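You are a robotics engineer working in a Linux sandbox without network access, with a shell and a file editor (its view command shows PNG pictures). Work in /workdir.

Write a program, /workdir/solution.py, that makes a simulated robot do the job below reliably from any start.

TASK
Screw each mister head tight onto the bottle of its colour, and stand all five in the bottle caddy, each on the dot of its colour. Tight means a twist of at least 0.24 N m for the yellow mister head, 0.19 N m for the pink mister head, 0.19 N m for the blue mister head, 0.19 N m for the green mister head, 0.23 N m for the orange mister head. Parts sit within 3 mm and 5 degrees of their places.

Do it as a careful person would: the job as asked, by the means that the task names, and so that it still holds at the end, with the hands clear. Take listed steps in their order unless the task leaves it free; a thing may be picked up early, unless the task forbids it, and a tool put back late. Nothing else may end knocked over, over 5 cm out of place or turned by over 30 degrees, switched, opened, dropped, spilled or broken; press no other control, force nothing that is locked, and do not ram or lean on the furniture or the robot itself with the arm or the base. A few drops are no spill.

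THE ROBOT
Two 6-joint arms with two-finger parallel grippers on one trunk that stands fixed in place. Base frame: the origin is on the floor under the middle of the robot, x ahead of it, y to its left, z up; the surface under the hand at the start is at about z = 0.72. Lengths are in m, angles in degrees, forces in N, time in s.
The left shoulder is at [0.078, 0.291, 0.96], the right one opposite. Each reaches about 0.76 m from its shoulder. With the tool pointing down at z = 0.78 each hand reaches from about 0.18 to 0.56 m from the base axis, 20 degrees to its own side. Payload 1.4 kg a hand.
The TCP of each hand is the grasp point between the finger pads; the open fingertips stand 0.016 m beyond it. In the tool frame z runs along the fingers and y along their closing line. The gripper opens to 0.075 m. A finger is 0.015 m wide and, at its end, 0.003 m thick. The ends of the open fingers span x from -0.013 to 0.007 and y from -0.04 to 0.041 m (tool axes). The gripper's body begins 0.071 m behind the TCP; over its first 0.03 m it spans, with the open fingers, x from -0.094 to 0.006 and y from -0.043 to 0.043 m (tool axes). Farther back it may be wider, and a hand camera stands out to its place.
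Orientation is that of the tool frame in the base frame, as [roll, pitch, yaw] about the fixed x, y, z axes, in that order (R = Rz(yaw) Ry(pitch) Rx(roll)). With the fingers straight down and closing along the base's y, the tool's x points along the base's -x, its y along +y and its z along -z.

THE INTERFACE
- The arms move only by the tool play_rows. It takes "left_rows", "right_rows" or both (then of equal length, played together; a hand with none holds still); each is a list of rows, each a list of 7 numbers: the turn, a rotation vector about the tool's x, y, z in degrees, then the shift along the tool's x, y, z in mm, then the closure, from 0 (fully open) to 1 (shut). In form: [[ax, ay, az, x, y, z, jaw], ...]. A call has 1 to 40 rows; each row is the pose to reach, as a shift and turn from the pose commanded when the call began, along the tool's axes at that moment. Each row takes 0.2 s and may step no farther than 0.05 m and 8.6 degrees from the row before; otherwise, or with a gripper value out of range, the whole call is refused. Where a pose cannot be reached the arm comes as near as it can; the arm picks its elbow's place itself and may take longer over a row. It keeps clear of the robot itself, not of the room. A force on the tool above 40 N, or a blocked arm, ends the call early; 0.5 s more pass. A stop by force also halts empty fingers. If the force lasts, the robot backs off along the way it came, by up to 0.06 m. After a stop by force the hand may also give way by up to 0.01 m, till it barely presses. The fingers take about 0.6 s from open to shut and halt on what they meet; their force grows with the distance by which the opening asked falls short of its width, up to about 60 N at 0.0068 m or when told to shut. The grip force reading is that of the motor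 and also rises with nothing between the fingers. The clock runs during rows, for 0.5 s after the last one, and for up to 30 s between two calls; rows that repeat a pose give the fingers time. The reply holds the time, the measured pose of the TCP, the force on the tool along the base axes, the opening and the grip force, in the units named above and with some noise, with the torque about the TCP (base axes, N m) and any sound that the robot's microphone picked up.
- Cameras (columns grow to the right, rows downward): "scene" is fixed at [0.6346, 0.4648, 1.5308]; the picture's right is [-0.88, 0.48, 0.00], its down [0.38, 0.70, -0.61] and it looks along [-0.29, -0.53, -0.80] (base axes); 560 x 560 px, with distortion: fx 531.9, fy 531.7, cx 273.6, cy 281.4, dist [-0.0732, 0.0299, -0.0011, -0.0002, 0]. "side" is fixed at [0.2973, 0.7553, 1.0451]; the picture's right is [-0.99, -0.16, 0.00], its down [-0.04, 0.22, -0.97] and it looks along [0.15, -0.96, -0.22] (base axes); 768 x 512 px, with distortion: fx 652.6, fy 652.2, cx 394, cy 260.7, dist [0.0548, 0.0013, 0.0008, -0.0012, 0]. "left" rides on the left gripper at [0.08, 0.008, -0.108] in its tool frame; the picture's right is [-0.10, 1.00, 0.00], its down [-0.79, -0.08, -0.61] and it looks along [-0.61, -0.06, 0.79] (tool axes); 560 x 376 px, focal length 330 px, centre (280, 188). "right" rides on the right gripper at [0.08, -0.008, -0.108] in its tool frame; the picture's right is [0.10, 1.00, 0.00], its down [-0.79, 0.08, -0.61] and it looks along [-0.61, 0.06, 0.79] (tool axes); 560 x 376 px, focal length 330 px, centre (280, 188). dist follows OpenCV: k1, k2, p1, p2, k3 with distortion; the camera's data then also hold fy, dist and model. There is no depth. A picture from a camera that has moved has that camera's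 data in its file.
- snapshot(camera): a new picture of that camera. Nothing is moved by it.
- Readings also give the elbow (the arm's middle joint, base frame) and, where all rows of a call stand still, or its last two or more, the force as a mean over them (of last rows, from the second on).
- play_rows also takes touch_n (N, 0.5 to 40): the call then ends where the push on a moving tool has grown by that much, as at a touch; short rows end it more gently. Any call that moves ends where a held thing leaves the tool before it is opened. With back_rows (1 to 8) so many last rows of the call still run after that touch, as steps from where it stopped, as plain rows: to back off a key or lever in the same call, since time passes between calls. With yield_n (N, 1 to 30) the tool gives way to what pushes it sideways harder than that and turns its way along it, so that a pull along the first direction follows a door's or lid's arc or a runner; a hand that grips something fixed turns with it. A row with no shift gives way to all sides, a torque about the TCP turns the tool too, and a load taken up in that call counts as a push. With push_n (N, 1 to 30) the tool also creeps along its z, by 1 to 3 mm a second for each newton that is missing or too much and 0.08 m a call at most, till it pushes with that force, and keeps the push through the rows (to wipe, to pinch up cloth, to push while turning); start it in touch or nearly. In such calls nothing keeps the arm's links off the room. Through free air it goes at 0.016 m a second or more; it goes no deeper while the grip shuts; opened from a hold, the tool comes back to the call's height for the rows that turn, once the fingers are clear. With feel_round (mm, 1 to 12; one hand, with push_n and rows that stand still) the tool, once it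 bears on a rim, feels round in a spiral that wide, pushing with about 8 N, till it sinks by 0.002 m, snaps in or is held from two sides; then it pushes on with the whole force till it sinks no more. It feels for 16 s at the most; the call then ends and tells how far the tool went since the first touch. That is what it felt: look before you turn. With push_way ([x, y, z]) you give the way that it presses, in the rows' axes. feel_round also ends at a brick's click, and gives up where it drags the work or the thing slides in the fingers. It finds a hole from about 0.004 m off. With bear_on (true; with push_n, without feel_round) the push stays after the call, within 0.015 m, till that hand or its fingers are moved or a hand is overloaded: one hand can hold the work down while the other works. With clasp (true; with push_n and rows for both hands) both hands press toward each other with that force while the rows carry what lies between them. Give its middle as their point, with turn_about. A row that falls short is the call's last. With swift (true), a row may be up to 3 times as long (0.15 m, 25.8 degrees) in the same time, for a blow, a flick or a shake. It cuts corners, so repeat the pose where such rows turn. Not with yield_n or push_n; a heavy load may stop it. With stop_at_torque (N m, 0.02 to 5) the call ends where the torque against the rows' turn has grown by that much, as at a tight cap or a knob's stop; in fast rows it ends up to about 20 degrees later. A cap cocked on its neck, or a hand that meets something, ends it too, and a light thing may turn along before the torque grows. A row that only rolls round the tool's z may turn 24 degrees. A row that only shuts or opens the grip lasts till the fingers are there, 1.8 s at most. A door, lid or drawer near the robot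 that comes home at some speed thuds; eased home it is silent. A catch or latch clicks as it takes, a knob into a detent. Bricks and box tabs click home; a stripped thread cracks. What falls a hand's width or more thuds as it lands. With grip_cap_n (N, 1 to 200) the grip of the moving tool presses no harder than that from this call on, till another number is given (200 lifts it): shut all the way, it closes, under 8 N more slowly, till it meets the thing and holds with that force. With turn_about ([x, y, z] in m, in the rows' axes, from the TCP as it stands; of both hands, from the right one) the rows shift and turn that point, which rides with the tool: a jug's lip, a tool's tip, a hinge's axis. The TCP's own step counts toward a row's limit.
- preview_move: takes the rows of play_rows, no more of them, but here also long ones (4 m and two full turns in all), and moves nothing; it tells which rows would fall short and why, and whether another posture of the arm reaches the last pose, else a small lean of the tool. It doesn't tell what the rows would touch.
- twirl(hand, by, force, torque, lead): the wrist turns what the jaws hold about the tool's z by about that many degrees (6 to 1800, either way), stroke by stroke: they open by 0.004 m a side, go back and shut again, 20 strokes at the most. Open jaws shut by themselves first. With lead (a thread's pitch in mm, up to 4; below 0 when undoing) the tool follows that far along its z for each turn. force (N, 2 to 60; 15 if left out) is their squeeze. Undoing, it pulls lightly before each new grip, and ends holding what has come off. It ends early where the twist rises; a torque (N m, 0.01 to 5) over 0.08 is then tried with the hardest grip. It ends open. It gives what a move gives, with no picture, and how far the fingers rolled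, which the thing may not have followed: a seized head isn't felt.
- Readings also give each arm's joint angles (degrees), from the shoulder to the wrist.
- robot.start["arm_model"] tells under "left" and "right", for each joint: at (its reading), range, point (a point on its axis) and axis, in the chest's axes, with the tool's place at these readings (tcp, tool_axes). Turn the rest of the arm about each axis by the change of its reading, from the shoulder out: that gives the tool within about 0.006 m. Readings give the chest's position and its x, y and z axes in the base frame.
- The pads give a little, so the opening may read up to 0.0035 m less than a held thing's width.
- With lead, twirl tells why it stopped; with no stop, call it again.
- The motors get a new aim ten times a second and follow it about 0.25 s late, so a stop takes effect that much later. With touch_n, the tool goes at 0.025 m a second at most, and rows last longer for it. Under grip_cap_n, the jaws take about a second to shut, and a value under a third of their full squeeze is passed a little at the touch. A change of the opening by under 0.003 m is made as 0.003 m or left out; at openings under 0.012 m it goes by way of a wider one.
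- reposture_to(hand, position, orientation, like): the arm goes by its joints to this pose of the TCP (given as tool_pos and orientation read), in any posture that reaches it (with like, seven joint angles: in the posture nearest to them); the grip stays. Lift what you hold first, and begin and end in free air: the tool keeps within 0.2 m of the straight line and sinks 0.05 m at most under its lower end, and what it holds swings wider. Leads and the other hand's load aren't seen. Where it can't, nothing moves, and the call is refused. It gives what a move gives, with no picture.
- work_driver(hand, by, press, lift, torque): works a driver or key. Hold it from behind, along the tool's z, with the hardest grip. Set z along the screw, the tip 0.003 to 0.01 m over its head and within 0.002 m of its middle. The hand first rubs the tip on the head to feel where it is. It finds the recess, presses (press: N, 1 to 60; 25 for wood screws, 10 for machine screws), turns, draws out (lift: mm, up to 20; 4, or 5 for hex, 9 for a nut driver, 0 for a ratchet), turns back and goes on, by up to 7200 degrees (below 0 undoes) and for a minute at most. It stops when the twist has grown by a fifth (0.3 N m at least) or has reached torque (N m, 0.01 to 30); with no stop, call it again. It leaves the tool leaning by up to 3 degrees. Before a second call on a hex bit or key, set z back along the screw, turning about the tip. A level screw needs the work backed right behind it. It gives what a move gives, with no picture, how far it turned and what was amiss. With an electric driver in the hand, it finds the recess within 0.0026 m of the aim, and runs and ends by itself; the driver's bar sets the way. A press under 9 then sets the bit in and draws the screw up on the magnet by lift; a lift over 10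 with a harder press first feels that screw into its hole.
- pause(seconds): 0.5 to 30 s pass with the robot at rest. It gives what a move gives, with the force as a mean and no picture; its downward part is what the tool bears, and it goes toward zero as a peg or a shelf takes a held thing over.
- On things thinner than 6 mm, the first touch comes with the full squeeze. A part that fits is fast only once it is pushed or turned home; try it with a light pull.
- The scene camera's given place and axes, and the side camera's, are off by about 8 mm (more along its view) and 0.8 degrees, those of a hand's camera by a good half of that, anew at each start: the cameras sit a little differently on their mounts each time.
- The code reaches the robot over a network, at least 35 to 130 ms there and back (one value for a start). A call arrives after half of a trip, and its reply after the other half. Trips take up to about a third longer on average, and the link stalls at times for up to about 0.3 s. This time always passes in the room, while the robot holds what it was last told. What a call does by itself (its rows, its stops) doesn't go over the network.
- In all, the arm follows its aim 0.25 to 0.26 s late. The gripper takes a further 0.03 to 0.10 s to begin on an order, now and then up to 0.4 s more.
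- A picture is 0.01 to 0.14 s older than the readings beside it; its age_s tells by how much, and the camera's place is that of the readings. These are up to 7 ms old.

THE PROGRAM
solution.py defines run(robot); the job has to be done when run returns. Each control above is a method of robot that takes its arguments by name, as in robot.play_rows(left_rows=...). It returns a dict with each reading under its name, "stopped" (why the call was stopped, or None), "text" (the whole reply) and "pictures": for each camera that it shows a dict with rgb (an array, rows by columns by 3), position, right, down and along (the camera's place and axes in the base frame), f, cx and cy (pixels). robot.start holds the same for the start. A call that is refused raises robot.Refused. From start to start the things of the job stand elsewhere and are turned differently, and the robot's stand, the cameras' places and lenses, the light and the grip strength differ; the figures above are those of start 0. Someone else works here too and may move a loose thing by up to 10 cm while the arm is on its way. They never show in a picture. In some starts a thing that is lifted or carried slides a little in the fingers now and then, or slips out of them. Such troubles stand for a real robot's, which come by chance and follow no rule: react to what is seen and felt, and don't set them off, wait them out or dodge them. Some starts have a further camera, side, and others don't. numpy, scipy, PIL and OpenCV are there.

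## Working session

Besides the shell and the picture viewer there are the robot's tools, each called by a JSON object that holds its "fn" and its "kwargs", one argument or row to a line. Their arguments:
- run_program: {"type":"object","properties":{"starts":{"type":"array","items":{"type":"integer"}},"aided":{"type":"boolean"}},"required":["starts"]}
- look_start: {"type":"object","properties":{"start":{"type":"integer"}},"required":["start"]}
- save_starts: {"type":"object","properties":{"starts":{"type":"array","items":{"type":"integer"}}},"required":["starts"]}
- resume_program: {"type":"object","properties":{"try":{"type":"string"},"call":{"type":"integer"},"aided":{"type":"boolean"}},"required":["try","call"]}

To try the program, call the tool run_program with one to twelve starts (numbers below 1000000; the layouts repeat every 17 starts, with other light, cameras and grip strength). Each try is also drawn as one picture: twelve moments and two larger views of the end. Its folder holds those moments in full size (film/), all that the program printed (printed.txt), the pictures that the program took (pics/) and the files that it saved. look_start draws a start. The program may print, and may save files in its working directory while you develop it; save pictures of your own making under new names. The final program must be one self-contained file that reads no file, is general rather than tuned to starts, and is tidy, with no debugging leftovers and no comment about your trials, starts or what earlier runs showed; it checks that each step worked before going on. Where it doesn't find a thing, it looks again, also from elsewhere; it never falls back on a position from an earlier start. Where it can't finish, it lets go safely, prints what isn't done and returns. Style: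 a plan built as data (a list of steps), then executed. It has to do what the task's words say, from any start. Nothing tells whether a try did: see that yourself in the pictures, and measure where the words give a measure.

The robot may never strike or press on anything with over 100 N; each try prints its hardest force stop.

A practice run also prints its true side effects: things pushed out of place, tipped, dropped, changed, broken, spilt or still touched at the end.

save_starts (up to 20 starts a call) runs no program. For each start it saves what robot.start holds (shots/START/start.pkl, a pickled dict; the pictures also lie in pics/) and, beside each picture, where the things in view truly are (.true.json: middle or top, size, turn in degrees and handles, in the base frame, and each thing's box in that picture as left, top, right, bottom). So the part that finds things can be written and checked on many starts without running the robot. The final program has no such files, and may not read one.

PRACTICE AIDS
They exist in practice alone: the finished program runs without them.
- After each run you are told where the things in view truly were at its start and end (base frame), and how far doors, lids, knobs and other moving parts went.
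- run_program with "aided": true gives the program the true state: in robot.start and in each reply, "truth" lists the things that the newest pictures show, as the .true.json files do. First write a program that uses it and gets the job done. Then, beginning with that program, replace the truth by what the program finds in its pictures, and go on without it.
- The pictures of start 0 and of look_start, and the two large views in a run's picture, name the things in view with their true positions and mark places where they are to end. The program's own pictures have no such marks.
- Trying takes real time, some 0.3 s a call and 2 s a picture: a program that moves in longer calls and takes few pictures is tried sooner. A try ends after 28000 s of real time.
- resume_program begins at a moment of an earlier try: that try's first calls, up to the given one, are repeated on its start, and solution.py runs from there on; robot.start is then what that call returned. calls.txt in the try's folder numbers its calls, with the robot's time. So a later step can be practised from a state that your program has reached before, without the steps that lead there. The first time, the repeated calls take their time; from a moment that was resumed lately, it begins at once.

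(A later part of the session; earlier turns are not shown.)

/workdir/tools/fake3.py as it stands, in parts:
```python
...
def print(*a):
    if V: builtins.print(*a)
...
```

{"fn": "run_program", "kwargs": {
  "starts": [1011,1012,1013,1014,1015,1016,1017,1018,1019,1020]
}}

```text
start 1011: the program ran to its end; ended at 978 s after 564 calls; force stops 0; side effects: none; picture: runs/032_start1011/film.png
truly, at the start (base frame, m): bottle caddy middle [0.389, 0.04, 0.74], turned -87.0 degrees; yellow mister bottle middle [0.342, 0.258, 0.766], turned -99.0 degrees; pink mister bottle middle [0.524, 0.118, 0.766], turned -87.0 degrees; blue mister bottle middle [0.26, 0.233, 0.766], turned -71.0 degrees; green mister bottle middle [0.507, 0.232, 0.766], turned -115.0 degrees; orange mister bottle middle [0.422, 0.225, 0.766], turned -92.0 degrees; yellow mister head middle [0.505, -0.178, 0.794], turned -91.0 degrees; pink mister head middle [0.38, -0.128, 0.794], turned 89.0 degrees; blue mister head middle [0.548, -0.132, 0.794], turned 89.0 degrees; green mister head middle [0.421, -0.176, 0.794], turned -91.0 degrees; orange mister head middle [0.464, -0.13, 0.794], turned 89.0 degrees; screen cloth middle [0.501, -0.467, 0.741], its own corners [[0.494, -0.351, 0.721], [0.483, -0.453, 0.721], [0.431, -0.604, 0.721], [0.548, -0.413, 0.747]], 26% lying open; drip stand middle [0.464, -0.154, 0.768], turned -91.0 degrees; battery pack middle [0.418, 0.407, 0.736], turned -90.0 degrees; white arcade button middle [0.513, 0.385, 0.734], turned -90.0 degrees; mister leaflet middle [0.708, -0.02, 0.853], turned -92.0 degrees
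truly, at the end (base frame, m): bottle caddy middle [0.389, 0.04, 0.74], turned -87.0 degrees; yellow mister bottle middle [0.419, 0.11, 0.77], turned -116.0 degrees; pink mister bottle middle [0.423, 0.041, 0.77], turned -122.0 degrees; blue mister bottle middle [0.426, -0.026, 0.77], turned -12.0 degrees; green mister bottle middle [0.352, 0.106, 0.77], turned 88.0 degrees; orange mister bottle middle [0.358, -0.031, 0.77], turned 112.0 degrees; yellow mister head middle [0.425, 0.121, 0.795], turned -120.0 degrees; pink mister head middle [0.434, 0.035, 0.795], turned 150.0 degrees; blue mister head middle [0.435, -0.035, 0.795], turned 135.0 degrees; green mister head middle [0.343, 0.097, 0.795], turned 45.0 degrees; orange mister head middle [0.365, -0.042, 0.795], turned 120.0 degrees; battery pack middle [0.418, 0.407, 0.736], turned -90.0 degrees; battery cover middle [0.414, 0.498, 0.727], turned -90.0 degrees; blue arcade button middle [0.483, 0.445, 0.734], turned -90.0 degrees; screen cloth middle [0.501, -0.467, 0.741], its own corners [[0.494, -0.351, 0.721], [0.483, -0.453, 0.721], [0.431, -0.604, 0.721], [0.548, -0.413, 0.747]], 26% lying open; red arcade button middle [0.483, 0.509, 0.734], turned -90.0 degrees

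start 1012: the program ran to its end; ended at 892 s after 492 calls; force stops 0; side effects: none; picture: runs/032_start1012/film.png
truly, at the start (base frame, m): bottle caddy middle [0.407, 0.036, 0.74], turned -79.0 degrees; yellow mister bottle middle [0.343, 0.239, 0.766], turned -95.0 degrees; pink mister bottle middle [0.567, 0.146, 0.766], turned -79.0 degrees; blue mister bottle middle [0.257, 0.222, 0.766], turned -77.0 degrees; green mister bottle middle [0.573, 0.235, 0.766], turned -107.0 degrees; orange mister bottle middle [0.427, 0.243, 0.766], turned -96.0 degrees; yellow mister head middle [0.426, -0.182, 0.794], turned -86.0 degrees; pink mister head middle [0.297, -0.143, 0.794], turned 94.0 degrees; blue mister head middle [0.465, -0.132, 0.794], turned 94.0 degrees; green mister head middle [0.342, -0.187, 0.794], turned -86.0 degrees; orange mister head middle [0.381, -0.138, 0.794], turned 94.0 degrees; battery pack middle [0.418, 0.407, 0.736], turned -90.0 degrees; battery cover middle [0.414, 0.498, 0.727], turned -90.0 degrees; blue arcade button middle [0.483, 0.445, 0.734], turned -90.0 degrees; red arcade button middle [0.483, 0.509, 0.734], turned -90.0 degrees; screen cloth middle [0.501, -0.467, 0.741], its own corners [[0.494, -0.351, 0.721], [0.483, -0.453, 0.721], [0.431, -0.604, 0.721], [0.548, -0.413, 0.747]], 26% lying open
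truly, at the end (base frame, m): bottle caddy middle [0.407, 0.036, 0.74], turned -79.0 degrees; yellow mister bottle middle [0.427, 0.109, 0.77], turned 21.0 degrees; pink mister bottle middle [0.441, 0.043, 0.77], turned -112.0 degrees; blue mister bottle middle [0.453, -0.025, 0.77], turned -53.0 degrees; green mister bottle middle [0.36, 0.096, 0.77], turned -25.0 degrees; orange mister bottle middle [0.387, -0.036, 0.77], turned 166.0 degrees; yellow mister head middle [0.434, 0.12, 0.795], turned -120.0 degrees; pink mister head middle [0.452, 0.037, 0.795], turned 150.0 degrees; blue mister head middle [0.462, -0.034, 0.795], turned 135.0 degrees; green mister head middle [0.351, 0.105, 0.795], turned -45.0 degrees; orange mister head middle [0.393, -0.047, 0.795], turned 121.0 degrees; battery pack middle [0.418, 0.407, 0.736], turned -90.0 degrees; battery cover middle [0.414, 0.498, 0.727], turned -90.0 degrees; blue arcade button middle [0.483, 0.445, 0.734], turned -90.0 degrees; screen cloth middle [0.501, -0.467, 0.741], its own corners [[0.494, -0.351, 0.721], [0.483, -0.453, 0.721], [0.431, -0.604, 0.721], [0.548, -0.413, 0.747]], 26% lying open; red arcade button middle [0.483, 0.509, 0.734], turned -90.0 degrees

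start 1013: the program ran to its end; ended at 913 s after 507 calls; force stops 0; side effects: none; picture: runs/032_start1013/film.png
truly, at the start (base frame, m): bottle caddy middle [0.39, 0.041, 0.74], turned -79.0 degrees; yellow mister bottle middle [0.342, 0.258, 0.766], turned -99.0 degrees; pink mister bottle middle [0.559, 0.175, 0.766], turned -117.0 degrees; blue mister bottle middle [0.263, 0.212, 0.766], turned -107.0 degrees; green mister bottle middle [0.524, 0.26, 0.766], turned -94.0 degrees; orange mister bottle middle [0.443, 0.221, 0.766], turned -104.0 degrees; yellow mister head middle [0.531, -0.194, 0.794], turned -95.0 degrees; pink mister head middle [0.409, -0.136, 0.794], turned 85.0 degrees; blue mister head middle [0.577, -0.151, 0.794], turned 85.0 degrees; green mister head middle [0.447, -0.187, 0.794], turned -95.0 degrees; orange mister head middle [0.493, -0.144, 0.794], turned 85.0 degrees; screen cloth middle [0.501, -0.467, 0.741], its own corners [[0.494, -0.351, 0.721], [0.483, -0.453, 0.721], [0.431, -0.604, 0.721], [0.548, -0.413, 0.747]], 26% lying open; drip stand middle [0.491, -0.167, 0.768], turned -95.0 degrees; battery pack middle [0.418, 0.407, 0.736], turned -90.0 degrees; white arcade button middle [0.513, 0.385, 0.734], turned -90.0 degrees; screen spray middle [0.653, -0.45, 0.771], turned -90.0 degrees
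truly, at the end (base frame, m): bottle caddy middle [0.39, 0.041, 0.74], turned -79.0 degrees; yellow mister bottle middle [0.411, 0.114, 0.77], turned 161.0 degrees; pink mister bottle middle [0.423, 0.047, 0.77], turned 176.0 degrees; blue mister bottle middle [0.436, -0.018, 0.77], turned 9.0 degrees; green mister bottle middle [0.343, 0.102, 0.77], turned -144.0 degrees; orange mister bottle middle [0.37, -0.033, 0.77], turned 178.0 degrees; yellow mister head middle [0.417, 0.125, 0.795], turned -120.0 degrees; pink mister head middle [0.434, 0.04, 0.795], turned 151.0 degrees; blue mister head middle [0.448, -0.025, 0.795], turned 151.0 degrees; green mister head middle [0.334, 0.111, 0.795], turned -44.0 degrees; orange mister head middle [0.379, -0.042, 0.795], turned 135.0 degrees; battery pack middle [0.418, 0.407, 0.736], turned -90.0 degrees; battery cover middle [0.414, 0.498, 0.727], turned -90.0 degrees; blue arcade button middle [0.483, 0.445, 0.734], turned -90.0 degrees; screen cloth middle [0.501, -0.467, 0.741], its own corners [[0.494, -0.351, 0.721], [0.483, -0.453, 0.721], [0.431, -0.604, 0.721], [0.548, -0.413, 0.747]], 26% lying open; red arcade button middle [0.483, 0.509, 0.734], turned -90.0 degrees

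start 1014: the program ran to its end; ended at 980 s after 541 calls; force stops 0; side effects: none; picture: runs/032_start1014/film.png
truly, at the start (base frame, m): bottle caddy middle [0.429, 0.047, 0.74], turned -84.0 degrees; yellow mister bottle middle [0.342, 0.258, 0.766], turned -99.0 degrees; pink mister bottle middle [0.573, 0.234, 0.766], turned -82.0 degrees; blue mister bottle middle [0.253, 0.242, 0.766], turned -88.0 degrees; green mister bottle middle [0.488, 0.254, 0.766], turned -97.0 degrees; orange mister bottle middle [0.414, 0.208, 0.766], turned -81.0 degrees; yellow mister head middle [0.446, -0.192, 0.794], turned -99.0 degrees; pink mister head middle [0.328, -0.127, 0.794], turned 81.0 degrees; blue mister head middle [0.494, -0.152, 0.794], turned 81.0 degrees; green mister head middle [0.363, -0.179, 0.794], turned -99.0 degrees; orange mister head middle [0.411, -0.139, 0.794], turned 81.0 degrees; battery pack middle [0.418, 0.407, 0.736], turned -90.0 degrees; battery cover middle [0.414, 0.498, 0.727], turned -90.0 degrees; screen cloth middle [0.501, -0.467, 0.741], its own corners [[0.494, -0.351, 0.721], [0.483, -0.453, 0.721], [0.431, -0.604, 0.721], [0.548, -0.413, 0.747]], 26% lying open; blue arcade button middle [0.483, 0.445, 0.734], turned -90.0 degrees; red arcade button middle [0.483, 0.509, 0.734], turned -90.0 degrees
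truly, at the end (base frame, m): bottle caddy middle [0.429, 0.047, 0.74], turned -84.0 degrees; yellow mister bottle middle [0.456, 0.117, 0.77], turned 67.0 degrees; pink mister bottle middle [0.463, 0.051, 0.77], turned -72.0 degrees; blue mister bottle middle [0.47, -0.016, 0.77], turned -79.0 degrees; green mister bottle middle [0.386, 0.11, 0.77], turned -101.0 degrees; orange mister bottle middle [0.403, -0.025, 0.77], turned -177.0 degrees; yellow mister head middle [0.462, 0.128, 0.795], turned -120.0 degrees; pink mister head middle [0.472, 0.06, 0.795], turned -135.0 degrees; blue mister head middle [0.479, -0.025, 0.795], turned 135.0 degrees; green mister head middle [0.374, 0.11, 0.795], turned 0.0 degrees; orange mister head middle [0.41, -0.036, 0.795], turned 120.0 degrees; battery pack middle [0.418, 0.407, 0.736], turned -90.0 degrees; battery cover middle [0.414, 0.498, 0.727], turned -90.0 degrees; blue arcade button middle [0.483, 0.445, 0.734], turned -90.0 degrees; screen cloth middle [0.501, -0.467, 0.741], its own corners [[0.494, -0.351, 0.721], [0.483, -0.453, 0.721], [0.431, -0.604, 0.721], [0.548, -0.413, 0.747]], 26% lying open; red arcade button middle [0.483, 0.509, 0.734], turned -90.0 degrees

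start 1015: the program ran to its end; ended at 945 s after 534 calls; force stops 0; side effects: none; picture: runs/032_start1015/film.png
truly, at the start (base frame, m): bottle caddy middle [0.406, 0.053, 0.74], turned -88.0 degrees; yellow mister bottle middle [0.34, 0.254, 0.766], turned -88.0 degrees; pink mister bottle middle [0.576, 0.226, 0.766], turned -69.0 degrees; blue mister bottle middle [0.263, 0.205, 0.766], turned -97.0 degrees; green mister bottle middle [0.488, 0.251, 0.766], turned -97.0 degrees; orange mister bottle middle [0.414, 0.208, 0.766], turned -81.0 degrees; yellow mister head middle [0.469, -0.175, 0.794], turned -83.0 degrees; pink mister head middle [0.338, -0.145, 0.794], turned 97.0 degrees; blue mister head middle [0.504, -0.124, 0.794], turned 97.0 degrees; green mister head middle [0.385, -0.186, 0.794], turned -83.0 degrees; orange mister head middle [0.421, -0.134, 0.794], turned 97.0 degrees; battery cover middle [0.414, 0.498, 0.727], turned -90.0 degrees; battery pack middle [0.418, 0.407, 0.736], turned -90.0 degrees; screen cloth middle [0.501, -0.467, 0.741], its own corners [[0.494, -0.351, 0.721], [0.483, -0.453, 0.721], [0.431, -0.604, 0.721], [0.548, -0.413, 0.747]], 26% lying open; blue arcade button middle [0.483, 0.445, 0.734], turned -90.0 degrees; red arcade button middle [0.483, 0.509, 0.734], turned -90.0 degrees
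truly, at the end (base frame, m): bottle caddy middle [0.406, 0.053, 0.74], turned -88.0 degrees; yellow mister bottle middle [0.438, 0.122, 0.77], turned 58.0 degrees; pink mister bottle middle [0.44, 0.053, 0.77], turned -151.0 degrees; blue mister bottle middle [0.443, -0.014, 0.77], turned -26.0 degrees; green mister bottle middle [0.37, 0.12, 0.77], turned 50.0 degrees; orange mister bottle middle [0.374, -0.016, 0.77], turned -146.0 degrees; yellow mister head middle [0.444, 0.133, 0.795], turned -120.0 degrees; pink mister head middle [0.451, 0.047, 0.795], turned 149.0 degrees; blue mister head middle [0.454, -0.02, 0.795], turned 150.0 degrees; green mister head middle [0.357, 0.123, 0.795], turned -15.0 degrees; orange mister head middle [0.38, -0.027, 0.795], turned 120.0 degrees; battery pack middle [0.418, 0.407, 0.736], turned -90.0 degrees; battery cover middle [0.414, 0.498, 0.727], turned -90.0 degrees; blue arcade button middle [0.483, 0.445, 0.734], turned -90.0 degrees; screen cloth middle [0.501, -0.467, 0.741], its own corners [[0.494, -0.351, 0.721], [0.483, -0.453, 0.721], [0.431, -0.604, 0.721], [0.548, -0.413, 0.747]], 26% lying open; red arcade button middle [0.483, 0.509, 0.734], turned -90.0 degrees

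start 1016: the program ran to its end; ended at 987 s after 554 calls; force stops 0; side effects: none; picture: runs/032_start1016/film.png
truly, at the start (base frame, m): bottle caddy middle [0.387, 0.037, 0.74], turned -92.0 degrees; yellow mister bottle middle [0.342, 0.258, 0.766], turned -99.0 degrees; pink mister bottle middle [0.558, 0.131, 0.766], turned -93.0 degrees; blue mister bottle middle [0.265, 0.23, 0.766], turned -84.0 degrees; green mister bottle middle [0.538, 0.238, 0.766], turned -76.0 degrees; orange mister bottle middle [0.447, 0.239, 0.766], turned -92.0 degrees; yellow mister head middle [0.525, -0.194, 0.794], turned -83.0 degrees; pink mister head middle [0.394, -0.164, 0.794], turned 97.0 degrees; blue mister head middle [0.56, -0.143, 0.794], turned 97.0 degrees; green mister head middle [0.441, -0.205, 0.794], turned -83.0 degrees; orange mister head middle [0.477, -0.154, 0.794], turned 97.0 degrees; screen cloth middle [0.501, -0.467, 0.741], its own corners [[0.494, -0.351, 0.721], [0.483, -0.453, 0.721], [0.431, -0.604, 0.721], [0.548, -0.413, 0.747]], 26% lying open; battery pack middle [0.418, 0.407, 0.736], turned -90.0 degrees; white arcade button middle [0.513, 0.385, 0.734], turned -90.0 degrees; blue arcade button middle [0.483, 0.445, 0.734], turned -90.0 degrees; drip stand middle [0.48, -0.177, 0.768], turned -83.0 degrees
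truly, at the end (base frame, m): bottle caddy middle [0.387, 0.037, 0.74], turned -92.0 degrees; yellow mister bottle middle [0.423, 0.103, 0.77], turned -149.0 degrees; pink mister bottle middle [0.422, 0.036, 0.77], turned -117.0 degrees; blue mister bottle middle [0.419, -0.032, 0.77], turned 4.0 degrees; green mister bottle middle [0.356, 0.105, 0.77], turned 26.0 degrees; orange mister bottle middle [0.351, -0.03, 0.77], turned -130.0 degrees; yellow mister head middle [0.43, 0.114, 0.795], turned -120.0 degrees; pink mister head middle [0.433, 0.029, 0.795], turned 150.0 degrees; blue mister head middle [0.428, -0.041, 0.795], turned 135.0 degrees; green mister head middle [0.35, 0.116, 0.795], turned -60.0 degrees; orange mister head middle [0.342, -0.021, 0.795], turned -45.0 degrees; battery pack middle [0.418, 0.407, 0.736], turned -90.0 degrees; battery cover middle [0.414, 0.498, 0.727], turned -90.0 degrees; blue arcade button middle [0.483, 0.445, 0.734], turned -90.0 degrees; screen cloth middle [0.501, -0.467, 0.741], its own corners [[0.494, -0.351, 0.721], [0.483, -0.453, 0.721], [0.431, -0.604, 0.721], [0.548, -0.413, 0.747]], 26% lying open; red arcade button middle [0.483, 0.509, 0.734], turned -90.0 degrees

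start 1017: the program ran to its end; ended at 897 s after 507 calls; force stops 0; side effects: none; picture: runs/032_start1017/film.png
truly, at the start (base frame, m): bottle caddy middle [0.396, 0.038, 0.74], turned -86.0 degrees; yellow mister bottle middle [0.342, 0.258, 0.766], turned -99.0 degrees; pink mister bottle middle [0.55, 0.111, 0.766], turned -77.0 degrees; blue mister bottle middle [0.25, 0.224, 0.766], turned -86.0 degrees; green mister bottle middle [0.497, 0.264, 0.766], turned -121.0 degrees; orange mister bottle middle [0.412, 0.234, 0.766], turned -90.0 degrees; yellow mister head middle [0.48, -0.195, 0.794], turned -95.0 degrees; pink mister head middle [0.359, -0.138, 0.794], turned 85.0 degrees; blue mister head middle [0.526, -0.151, 0.794], turned 85.0 degrees; green mister head middle [0.397, -0.188, 0.794], turned -95.0 degrees; orange mister head middle [0.442, -0.145, 0.794], turned 85.0 degrees; drip stand middle [0.441, -0.168, 0.768], turned -95.0 degrees; screen cloth middle [0.501, -0.467, 0.741], its own corners [[0.494, -0.351, 0.721], [0.483, -0.453, 0.721], [0.431, -0.604, 0.721], [0.548, -0.413, 0.747]], 26% lying open; orange cap middle [0.653, -0.375, 0.737], turned -90.0 degrees; mister leaflet middle [0.714, 0.011, 0.853], turned -92.0 degrees; screen spray middle [0.653, -0.45, 0.771], turned -90.0 degrees
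truly, at the end (base frame, m): bottle caddy middle [0.396, 0.038, 0.74], turned -86.0 degrees; yellow mister bottle middle [0.425, 0.108, 0.77], turned 46.0 degrees; pink mister bottle middle [0.431, 0.04, 0.77], turned -113.0 degrees; blue mister bottle middle [0.435, -0.026, 0.77], turned 32.0 degrees; green mister bottle middle [0.357, 0.104, 0.77], turned -22.0 degrees; orange mister bottle middle [0.367, -0.032, 0.77], turned 102.0 degrees; yellow mister head middle [0.431, 0.119, 0.795], turned -120.0 degrees; pink mister head middle [0.442, 0.034, 0.795], turned 151.0 degrees; blue mister head middle [0.446, -0.032, 0.795], turned 151.0 degrees; green mister head middle [0.351, 0.115, 0.795], turned -60.0 degrees; orange mister head middle [0.355, -0.035, 0.795], turned 16.0 degrees; battery pack middle [0.418, 0.407, 0.736], turned -90.0 degrees; battery cover middle [0.414, 0.498, 0.727], turned -90.0 degrees; blue arcade button middle [0.483, 0.445, 0.734], turned -90.0 degrees; screen cloth middle [0.501, -0.467, 0.741], its own corners [[0.494, -0.351, 0.721], [0.483, -0.453, 0.721], [0.431, -0.604, 0.721], [0.548, -0.413, 0.747]], 26% lying open; red arcade button middle [0.483, 0.509, 0.734], turned -90.0 degrees

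start 1018: the program ran to its end; ended at 1139 s after 631 calls; force stops 0; side effects: none; picture: runs/032_start1018/film.png
truly, at the start (base frame, m): bottle caddy middle [0.44, 0.032, 0.74], turned -91.0 degrees; yellow mister bottle middle [0.342, 0.258, 0.766], turned -99.0 degrees; pink mister bottle middle [0.558, 0.142, 0.766], turned -95.0 degrees; blue mister bottle middle [0.264, 0.264, 0.766], turned -83.0 degrees; green mister bottle middle [0.543, 0.226, 0.766], turned -89.0 degrees; orange mister bottle middle [0.436, 0.206, 0.766], turned -87.0 degrees; yellow mister head middle [0.429, -0.189, 0.794], turned -86.0 degrees; pink mister head middle [0.301, -0.15, 0.794], turned 94.0 degrees; blue mister head middle [0.468, -0.139, 0.794], turned 94.0 degrees; green mister head middle [0.346, -0.194, 0.794], turned -86.0 degrees; orange mister head middle [0.385, -0.145, 0.794], turned 94.0 degrees; battery pack middle [0.418, 0.407, 0.736], turned -90.0 degrees; battery cover middle [0.414, 0.498, 0.727], turned -90.0 degrees; blue arcade button middle [0.483, 0.445, 0.734], turned -90.0 degrees; red arcade button middle [0.483, 0.509, 0.734], turned -90.0 degrees; screen cloth middle [0.501, -0.467, 0.741], its own corners [[0.494, -0.351, 0.721], [0.483, -0.453, 0.721], [0.431, -0.604, 0.721], [0.548, -0.413, 0.747]], 26% lying open
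truly, at the end (base frame, m): bottle caddy middle [0.44, 0.032, 0.74], turned -91.0 degrees; yellow mister bottle middle [0.475, 0.1, 0.77], turned 67.0 degrees; pink mister bottle middle [0.473, 0.03, 0.77], turned 23.0 degrees; blue mister bottle middle [0.473, -0.036, 0.77], turned 136.0 degrees; green mister bottle middle [0.407, 0.101, 0.77], turned 140.0 degrees; orange mister bottle middle [0.405, -0.037, 0.77], turned 61.0 degrees; yellow mister head middle [0.478, 0.112, 0.795], turned -104.0 degrees; pink mister head middle [0.484, 0.024, 0.795], turned 150.0 degrees; blue mister head middle [0.477, -0.049, 0.795], turned 105.0 degrees; green mister head middle [0.401, 0.09, 0.795], turned 60.0 degrees; orange mister head middle [0.411, -0.048, 0.795], turned 120.0 degrees; battery pack middle [0.418, 0.407, 0.736], turned -90.0 degrees; battery cover middle [0.414, 0.498, 0.727], turned -90.0 degrees; blue arcade button middle [0.483, 0.445, 0.734], turned -90.0 degrees; red arcade button middle [0.483, 0.509, 0.734], turned -90.0 degrees; screen cloth middle [0.501, -0.467, 0.741], its own corners [[0.494, -0.351, 0.721], [0.483, -0.453, 0.721], [0.431, -0.604, 0.721], [0.548, -0.413, 0.747]], 26% lying open
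seat head: the pink head slipped out of the right hand

start 1019: the program ran to its end; ended at 1218 s after 632 calls; force stops 0; side effects: none; picture: runs/032_start1019/film.png
truly, at the start (base frame, m): bottle caddy middle [0.463, 0.032, 0.74], turned -86.0 degrees; yellow mister bottle middle [0.342, 0.258, 0.766], turned -99.0 degrees; pink mister bottle middle [0.564, 0.192, 0.766], turned -88.0 degrees; blue mister bottle middle [0.258, 0.219, 0.766], turned -82.0 degrees; green mister bottle middle [0.487, 0.258, 0.766], turned -99.0 degrees; orange mister bottle middle [0.414, 0.208, 0.766], turned -81.0 degrees; yellow mister head middle [0.371, -0.185, 0.794], turned -93.0 degrees; pink mister head middle [0.247, -0.133, 0.794], turned 87.0 degrees; blue mister head middle [0.415, -0.141, 0.794], turned 87.0 degrees; green mister head middle [0.287, -0.181, 0.794], turned -93.0 degrees; orange mister head middle [0.331, -0.137, 0.794], turned 87.0 degrees; drip stand middle [0.33, -0.16, 0.768], turned -93.0 degrees; battery cover middle [0.414, 0.498, 0.727], turned -90.0 degrees; battery pack middle [0.418, 0.407, 0.736], turned -90.0 degrees; blue arcade button middle [0.483, 0.445, 0.734], turned -90.0 degrees; red arcade button middle [0.483, 0.509, 0.734], turned -90.0 degrees
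truly, at the end (base frame, m): bottle caddy middle [0.463, 0.032, 0.74], turned -86.0 degrees; yellow mister bottle middle [0.491, 0.101, 0.77], turned 0.0 degrees; pink mister bottle middle [0.497, 0.034, 0.77], turned -71.0 degrees; blue mister bottle middle [0.501, -0.034, 0.77], turned 46.0 degrees; green mister bottle middle [0.424, 0.097, 0.77], turned -29.0 degrees; orange mister bottle middle [0.434, -0.039, 0.77], turned -148.0 degrees; yellow mister head middle [0.503, 0.101, 0.795], turned 179.0 degrees; pink mister head middle [0.509, 0.031, 0.795], turned 165.0 degrees; blue mister head middle [0.512, -0.04, 0.795], turned 150.0 degrees; green mister head middle [0.418, 0.086, 0.795], turned 60.0 degrees; orange mister head middle [0.44, -0.05, 0.795], turned 120.0 degrees; battery pack middle [0.418, 0.407, 0.736], turned -90.0 degrees; battery cover middle [0.414, 0.498, 0.727], turned -90.0 degrees; blue arcade button middle [0.483, 0.445, 0.734], turned -90.0 degrees; drip stand middle [0.33, -0.16, 0.768], turned -93.0 degrees; red arcade button middle [0.483, 0.509, 0.734], turned -90.0 degrees
bring bottle: the pink bottle slipped out of the left hand

start 1020: the program ran to its end; ended at 944 s after 534 calls; force stops 0; side effects: none; picture: runs/032_start1020/film.png
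truly, at the start (base frame, m): bottle caddy middle [0.396, 0.046, 0.74], turned -99.0 degrees; yellow mister bottle middle [0.342, 0.258, 0.766], turned -99.0 degrees; pink mister bottle middle [0.544, 0.097, 0.766], turned -114.0 degrees; blue mister bottle middle [0.257, 0.256, 0.766], turned -94.0 degrees; green mister bottle middle [0.544, 0.228, 0.766], turned -100.0 degrees; orange mister bottle middle [0.428, 0.247, 0.766], turned -102.0 degrees; yellow mister head middle [0.435, -0.18, 0.794], turned -90.0 degrees; pink mister head middle [0.31, -0.132, 0.794], turned 90.0 degrees; blue mister head middle [0.478, -0.133, 0.794], turned 90.0 degrees; green mister head middle [0.351, -0.179, 0.794], turned -90.0 degrees; orange mister head middle [0.394, -0.133, 0.794], turned 90.0 degrees; battery pack middle [0.418, 0.407, 0.736], turned -90.0 degrees; battery cover middle [0.414, 0.498, 0.727], turned -90.0 degrees; blue arcade button middle [0.483, 0.445, 0.734], turned -90.0 degrees; red arcade button middle [0.483, 0.509, 0.734], turned -90.0 degrees; screen cloth middle [0.501, -0.467, 0.741], its own corners [[0.494, -0.351, 0.721], [0.483, -0.453, 0.721], [0.431, -0.604, 0.721], [0.548, -0.413, 0.747]], 26% lying open
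truly, at the end (base frame, m): bottle caddy middle [0.396, 0.046, 0.74], turned -99.0 degrees; yellow mister bottle middle [0.44, 0.109, 0.77], turned 11.0 degrees; pink mister bottle middle [0.429, 0.041, 0.77], turned -131.0 degrees; blue mister bottle middle [0.418, -0.025, 0.77], turned -20.0 degrees; green mister bottle middle [0.373, 0.119, 0.77], turned 45.0 degrees; orange mister bottle middle [0.353, -0.015, 0.77], turned 175.0 degrees; yellow mister head middle [0.447, 0.12, 0.795], turned -120.0 degrees; pink mister head middle [0.44, 0.035, 0.795], turned 150.0 degrees; blue mister head middle [0.427, -0.034, 0.795], turned 135.0 degrees; green mister head middle [0.361, 0.122, 0.795], turned -15.0 degrees; orange mister head middle [0.356, -0.027, 0.795], turned 105.0 degrees; battery pack middle [0.418, 0.407, 0.736], turned -90.0 degrees; battery cover middle [0.414, 0.498, 0.727], turned -90.0 degrees; blue arcade button middle [0.483, 0.445, 0.734], turned -90.0 degrees; screen cloth middle [0.501, -0.467, 0.741], its own corners [[0.494, -0.351, 0.721], [0.483, -0.453, 0.721], [0.431, -0.604, 0.721], [0.548, -0.413, 0.747]], 26% lying open; red arcade button middle [0.483, 0.509, 0.734], turned -90.0 degrees
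```

```bash
cd /workdir; cat > /tmp/chk2.py <<'E'
import numpy as np
D={1011:((389,40,-87),[(419,110),(423,41),(426,-26),(352,106),(358,-31)]),
1012:((407,36,-79),[(427,109),(441,43),(453,-25),(360,96),(387,-36)]),
1013:((390,41,-79),[(411,114),(423,47),(436,-18),(343,102),(370,-33)]),
1014:((429,47,-84),[(456,117),(463,51),(470,-16),(386,110),(403,-25)]),
1015:((406,53,-88),[(438,122),(440,53),(443,-14),(370,120),(374,-16)]),
1016:((387,37,-92),[(423,103),(422,36),(419,-32),(356,105),(351,-30)]),
1017:((396,38,-86),[(425,108),(431,40),(435,-26),(357,104),(367,-32)]),
1018:((440,32,-91),[(475,100),(473,30),(473,-36),(407,101),(405,-37)]),
1019:((463,32,-86),[(491,101),(497,34),(501,-34),(424,97),(434,-39)]),
1020:((396,46,-99),[(440,109),(429,41),(418,-25),(373,119),(353,-15)])}
C=np.array([(-68,34),(0,34),(68,34),(-68,-34),(68,-34)])
for s,((x,y,a),P) in D.items():
    c,n=np.cos(np.radians(a)),np.sin(np.radians(a));print(s,np.linalg.norm(C@[[c,n],[-n,c]]+[x,y]-np.array(P),axis=1).round(1))
E
python /tmp/chk2.py; for d in runs/032_*; do echo "$d: $(cat $d/printed.txt | tr '\n' ';')"; done; cmp solution.py out/final_v26.py && echo same
```

```text
1011 [0.5 0.8 0.5 0.5 1.4]
1012 [0.5 0.8 0.8 0.7 1.3]
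1013 [0.6 0.6 1.3 1.  0.9]
1014 [1.2 0.5 1.1 2.3 1.1]
1015 [0.4 1.2 0.7 0.4 0.4]
1016 [0.8 1.  0.4 1.3 0.4]
1017 [0.3 1.1 1.5 0.6 0.3]
1018 [0.6 1.7 0.6 0.5 1.6]
1019 [1.7 0.4 0.9 0.6 0.8]
1020 [1.2 0.7 1.8 0.5 1.5]
runs/032_start1011: 
runs/032_start1012: 
runs/032_start1013: 
runs/032_start1014: 
runs/032_start1015: 
runs/032_start1016: 
runs/032_start1017: 
runs/032_start1018: seat head: the pink head slipped out of the right hand;
runs/032_start1019: bring bottle: the pink bottle slipped out of the left hand;
runs/032_start1020: 
same
```

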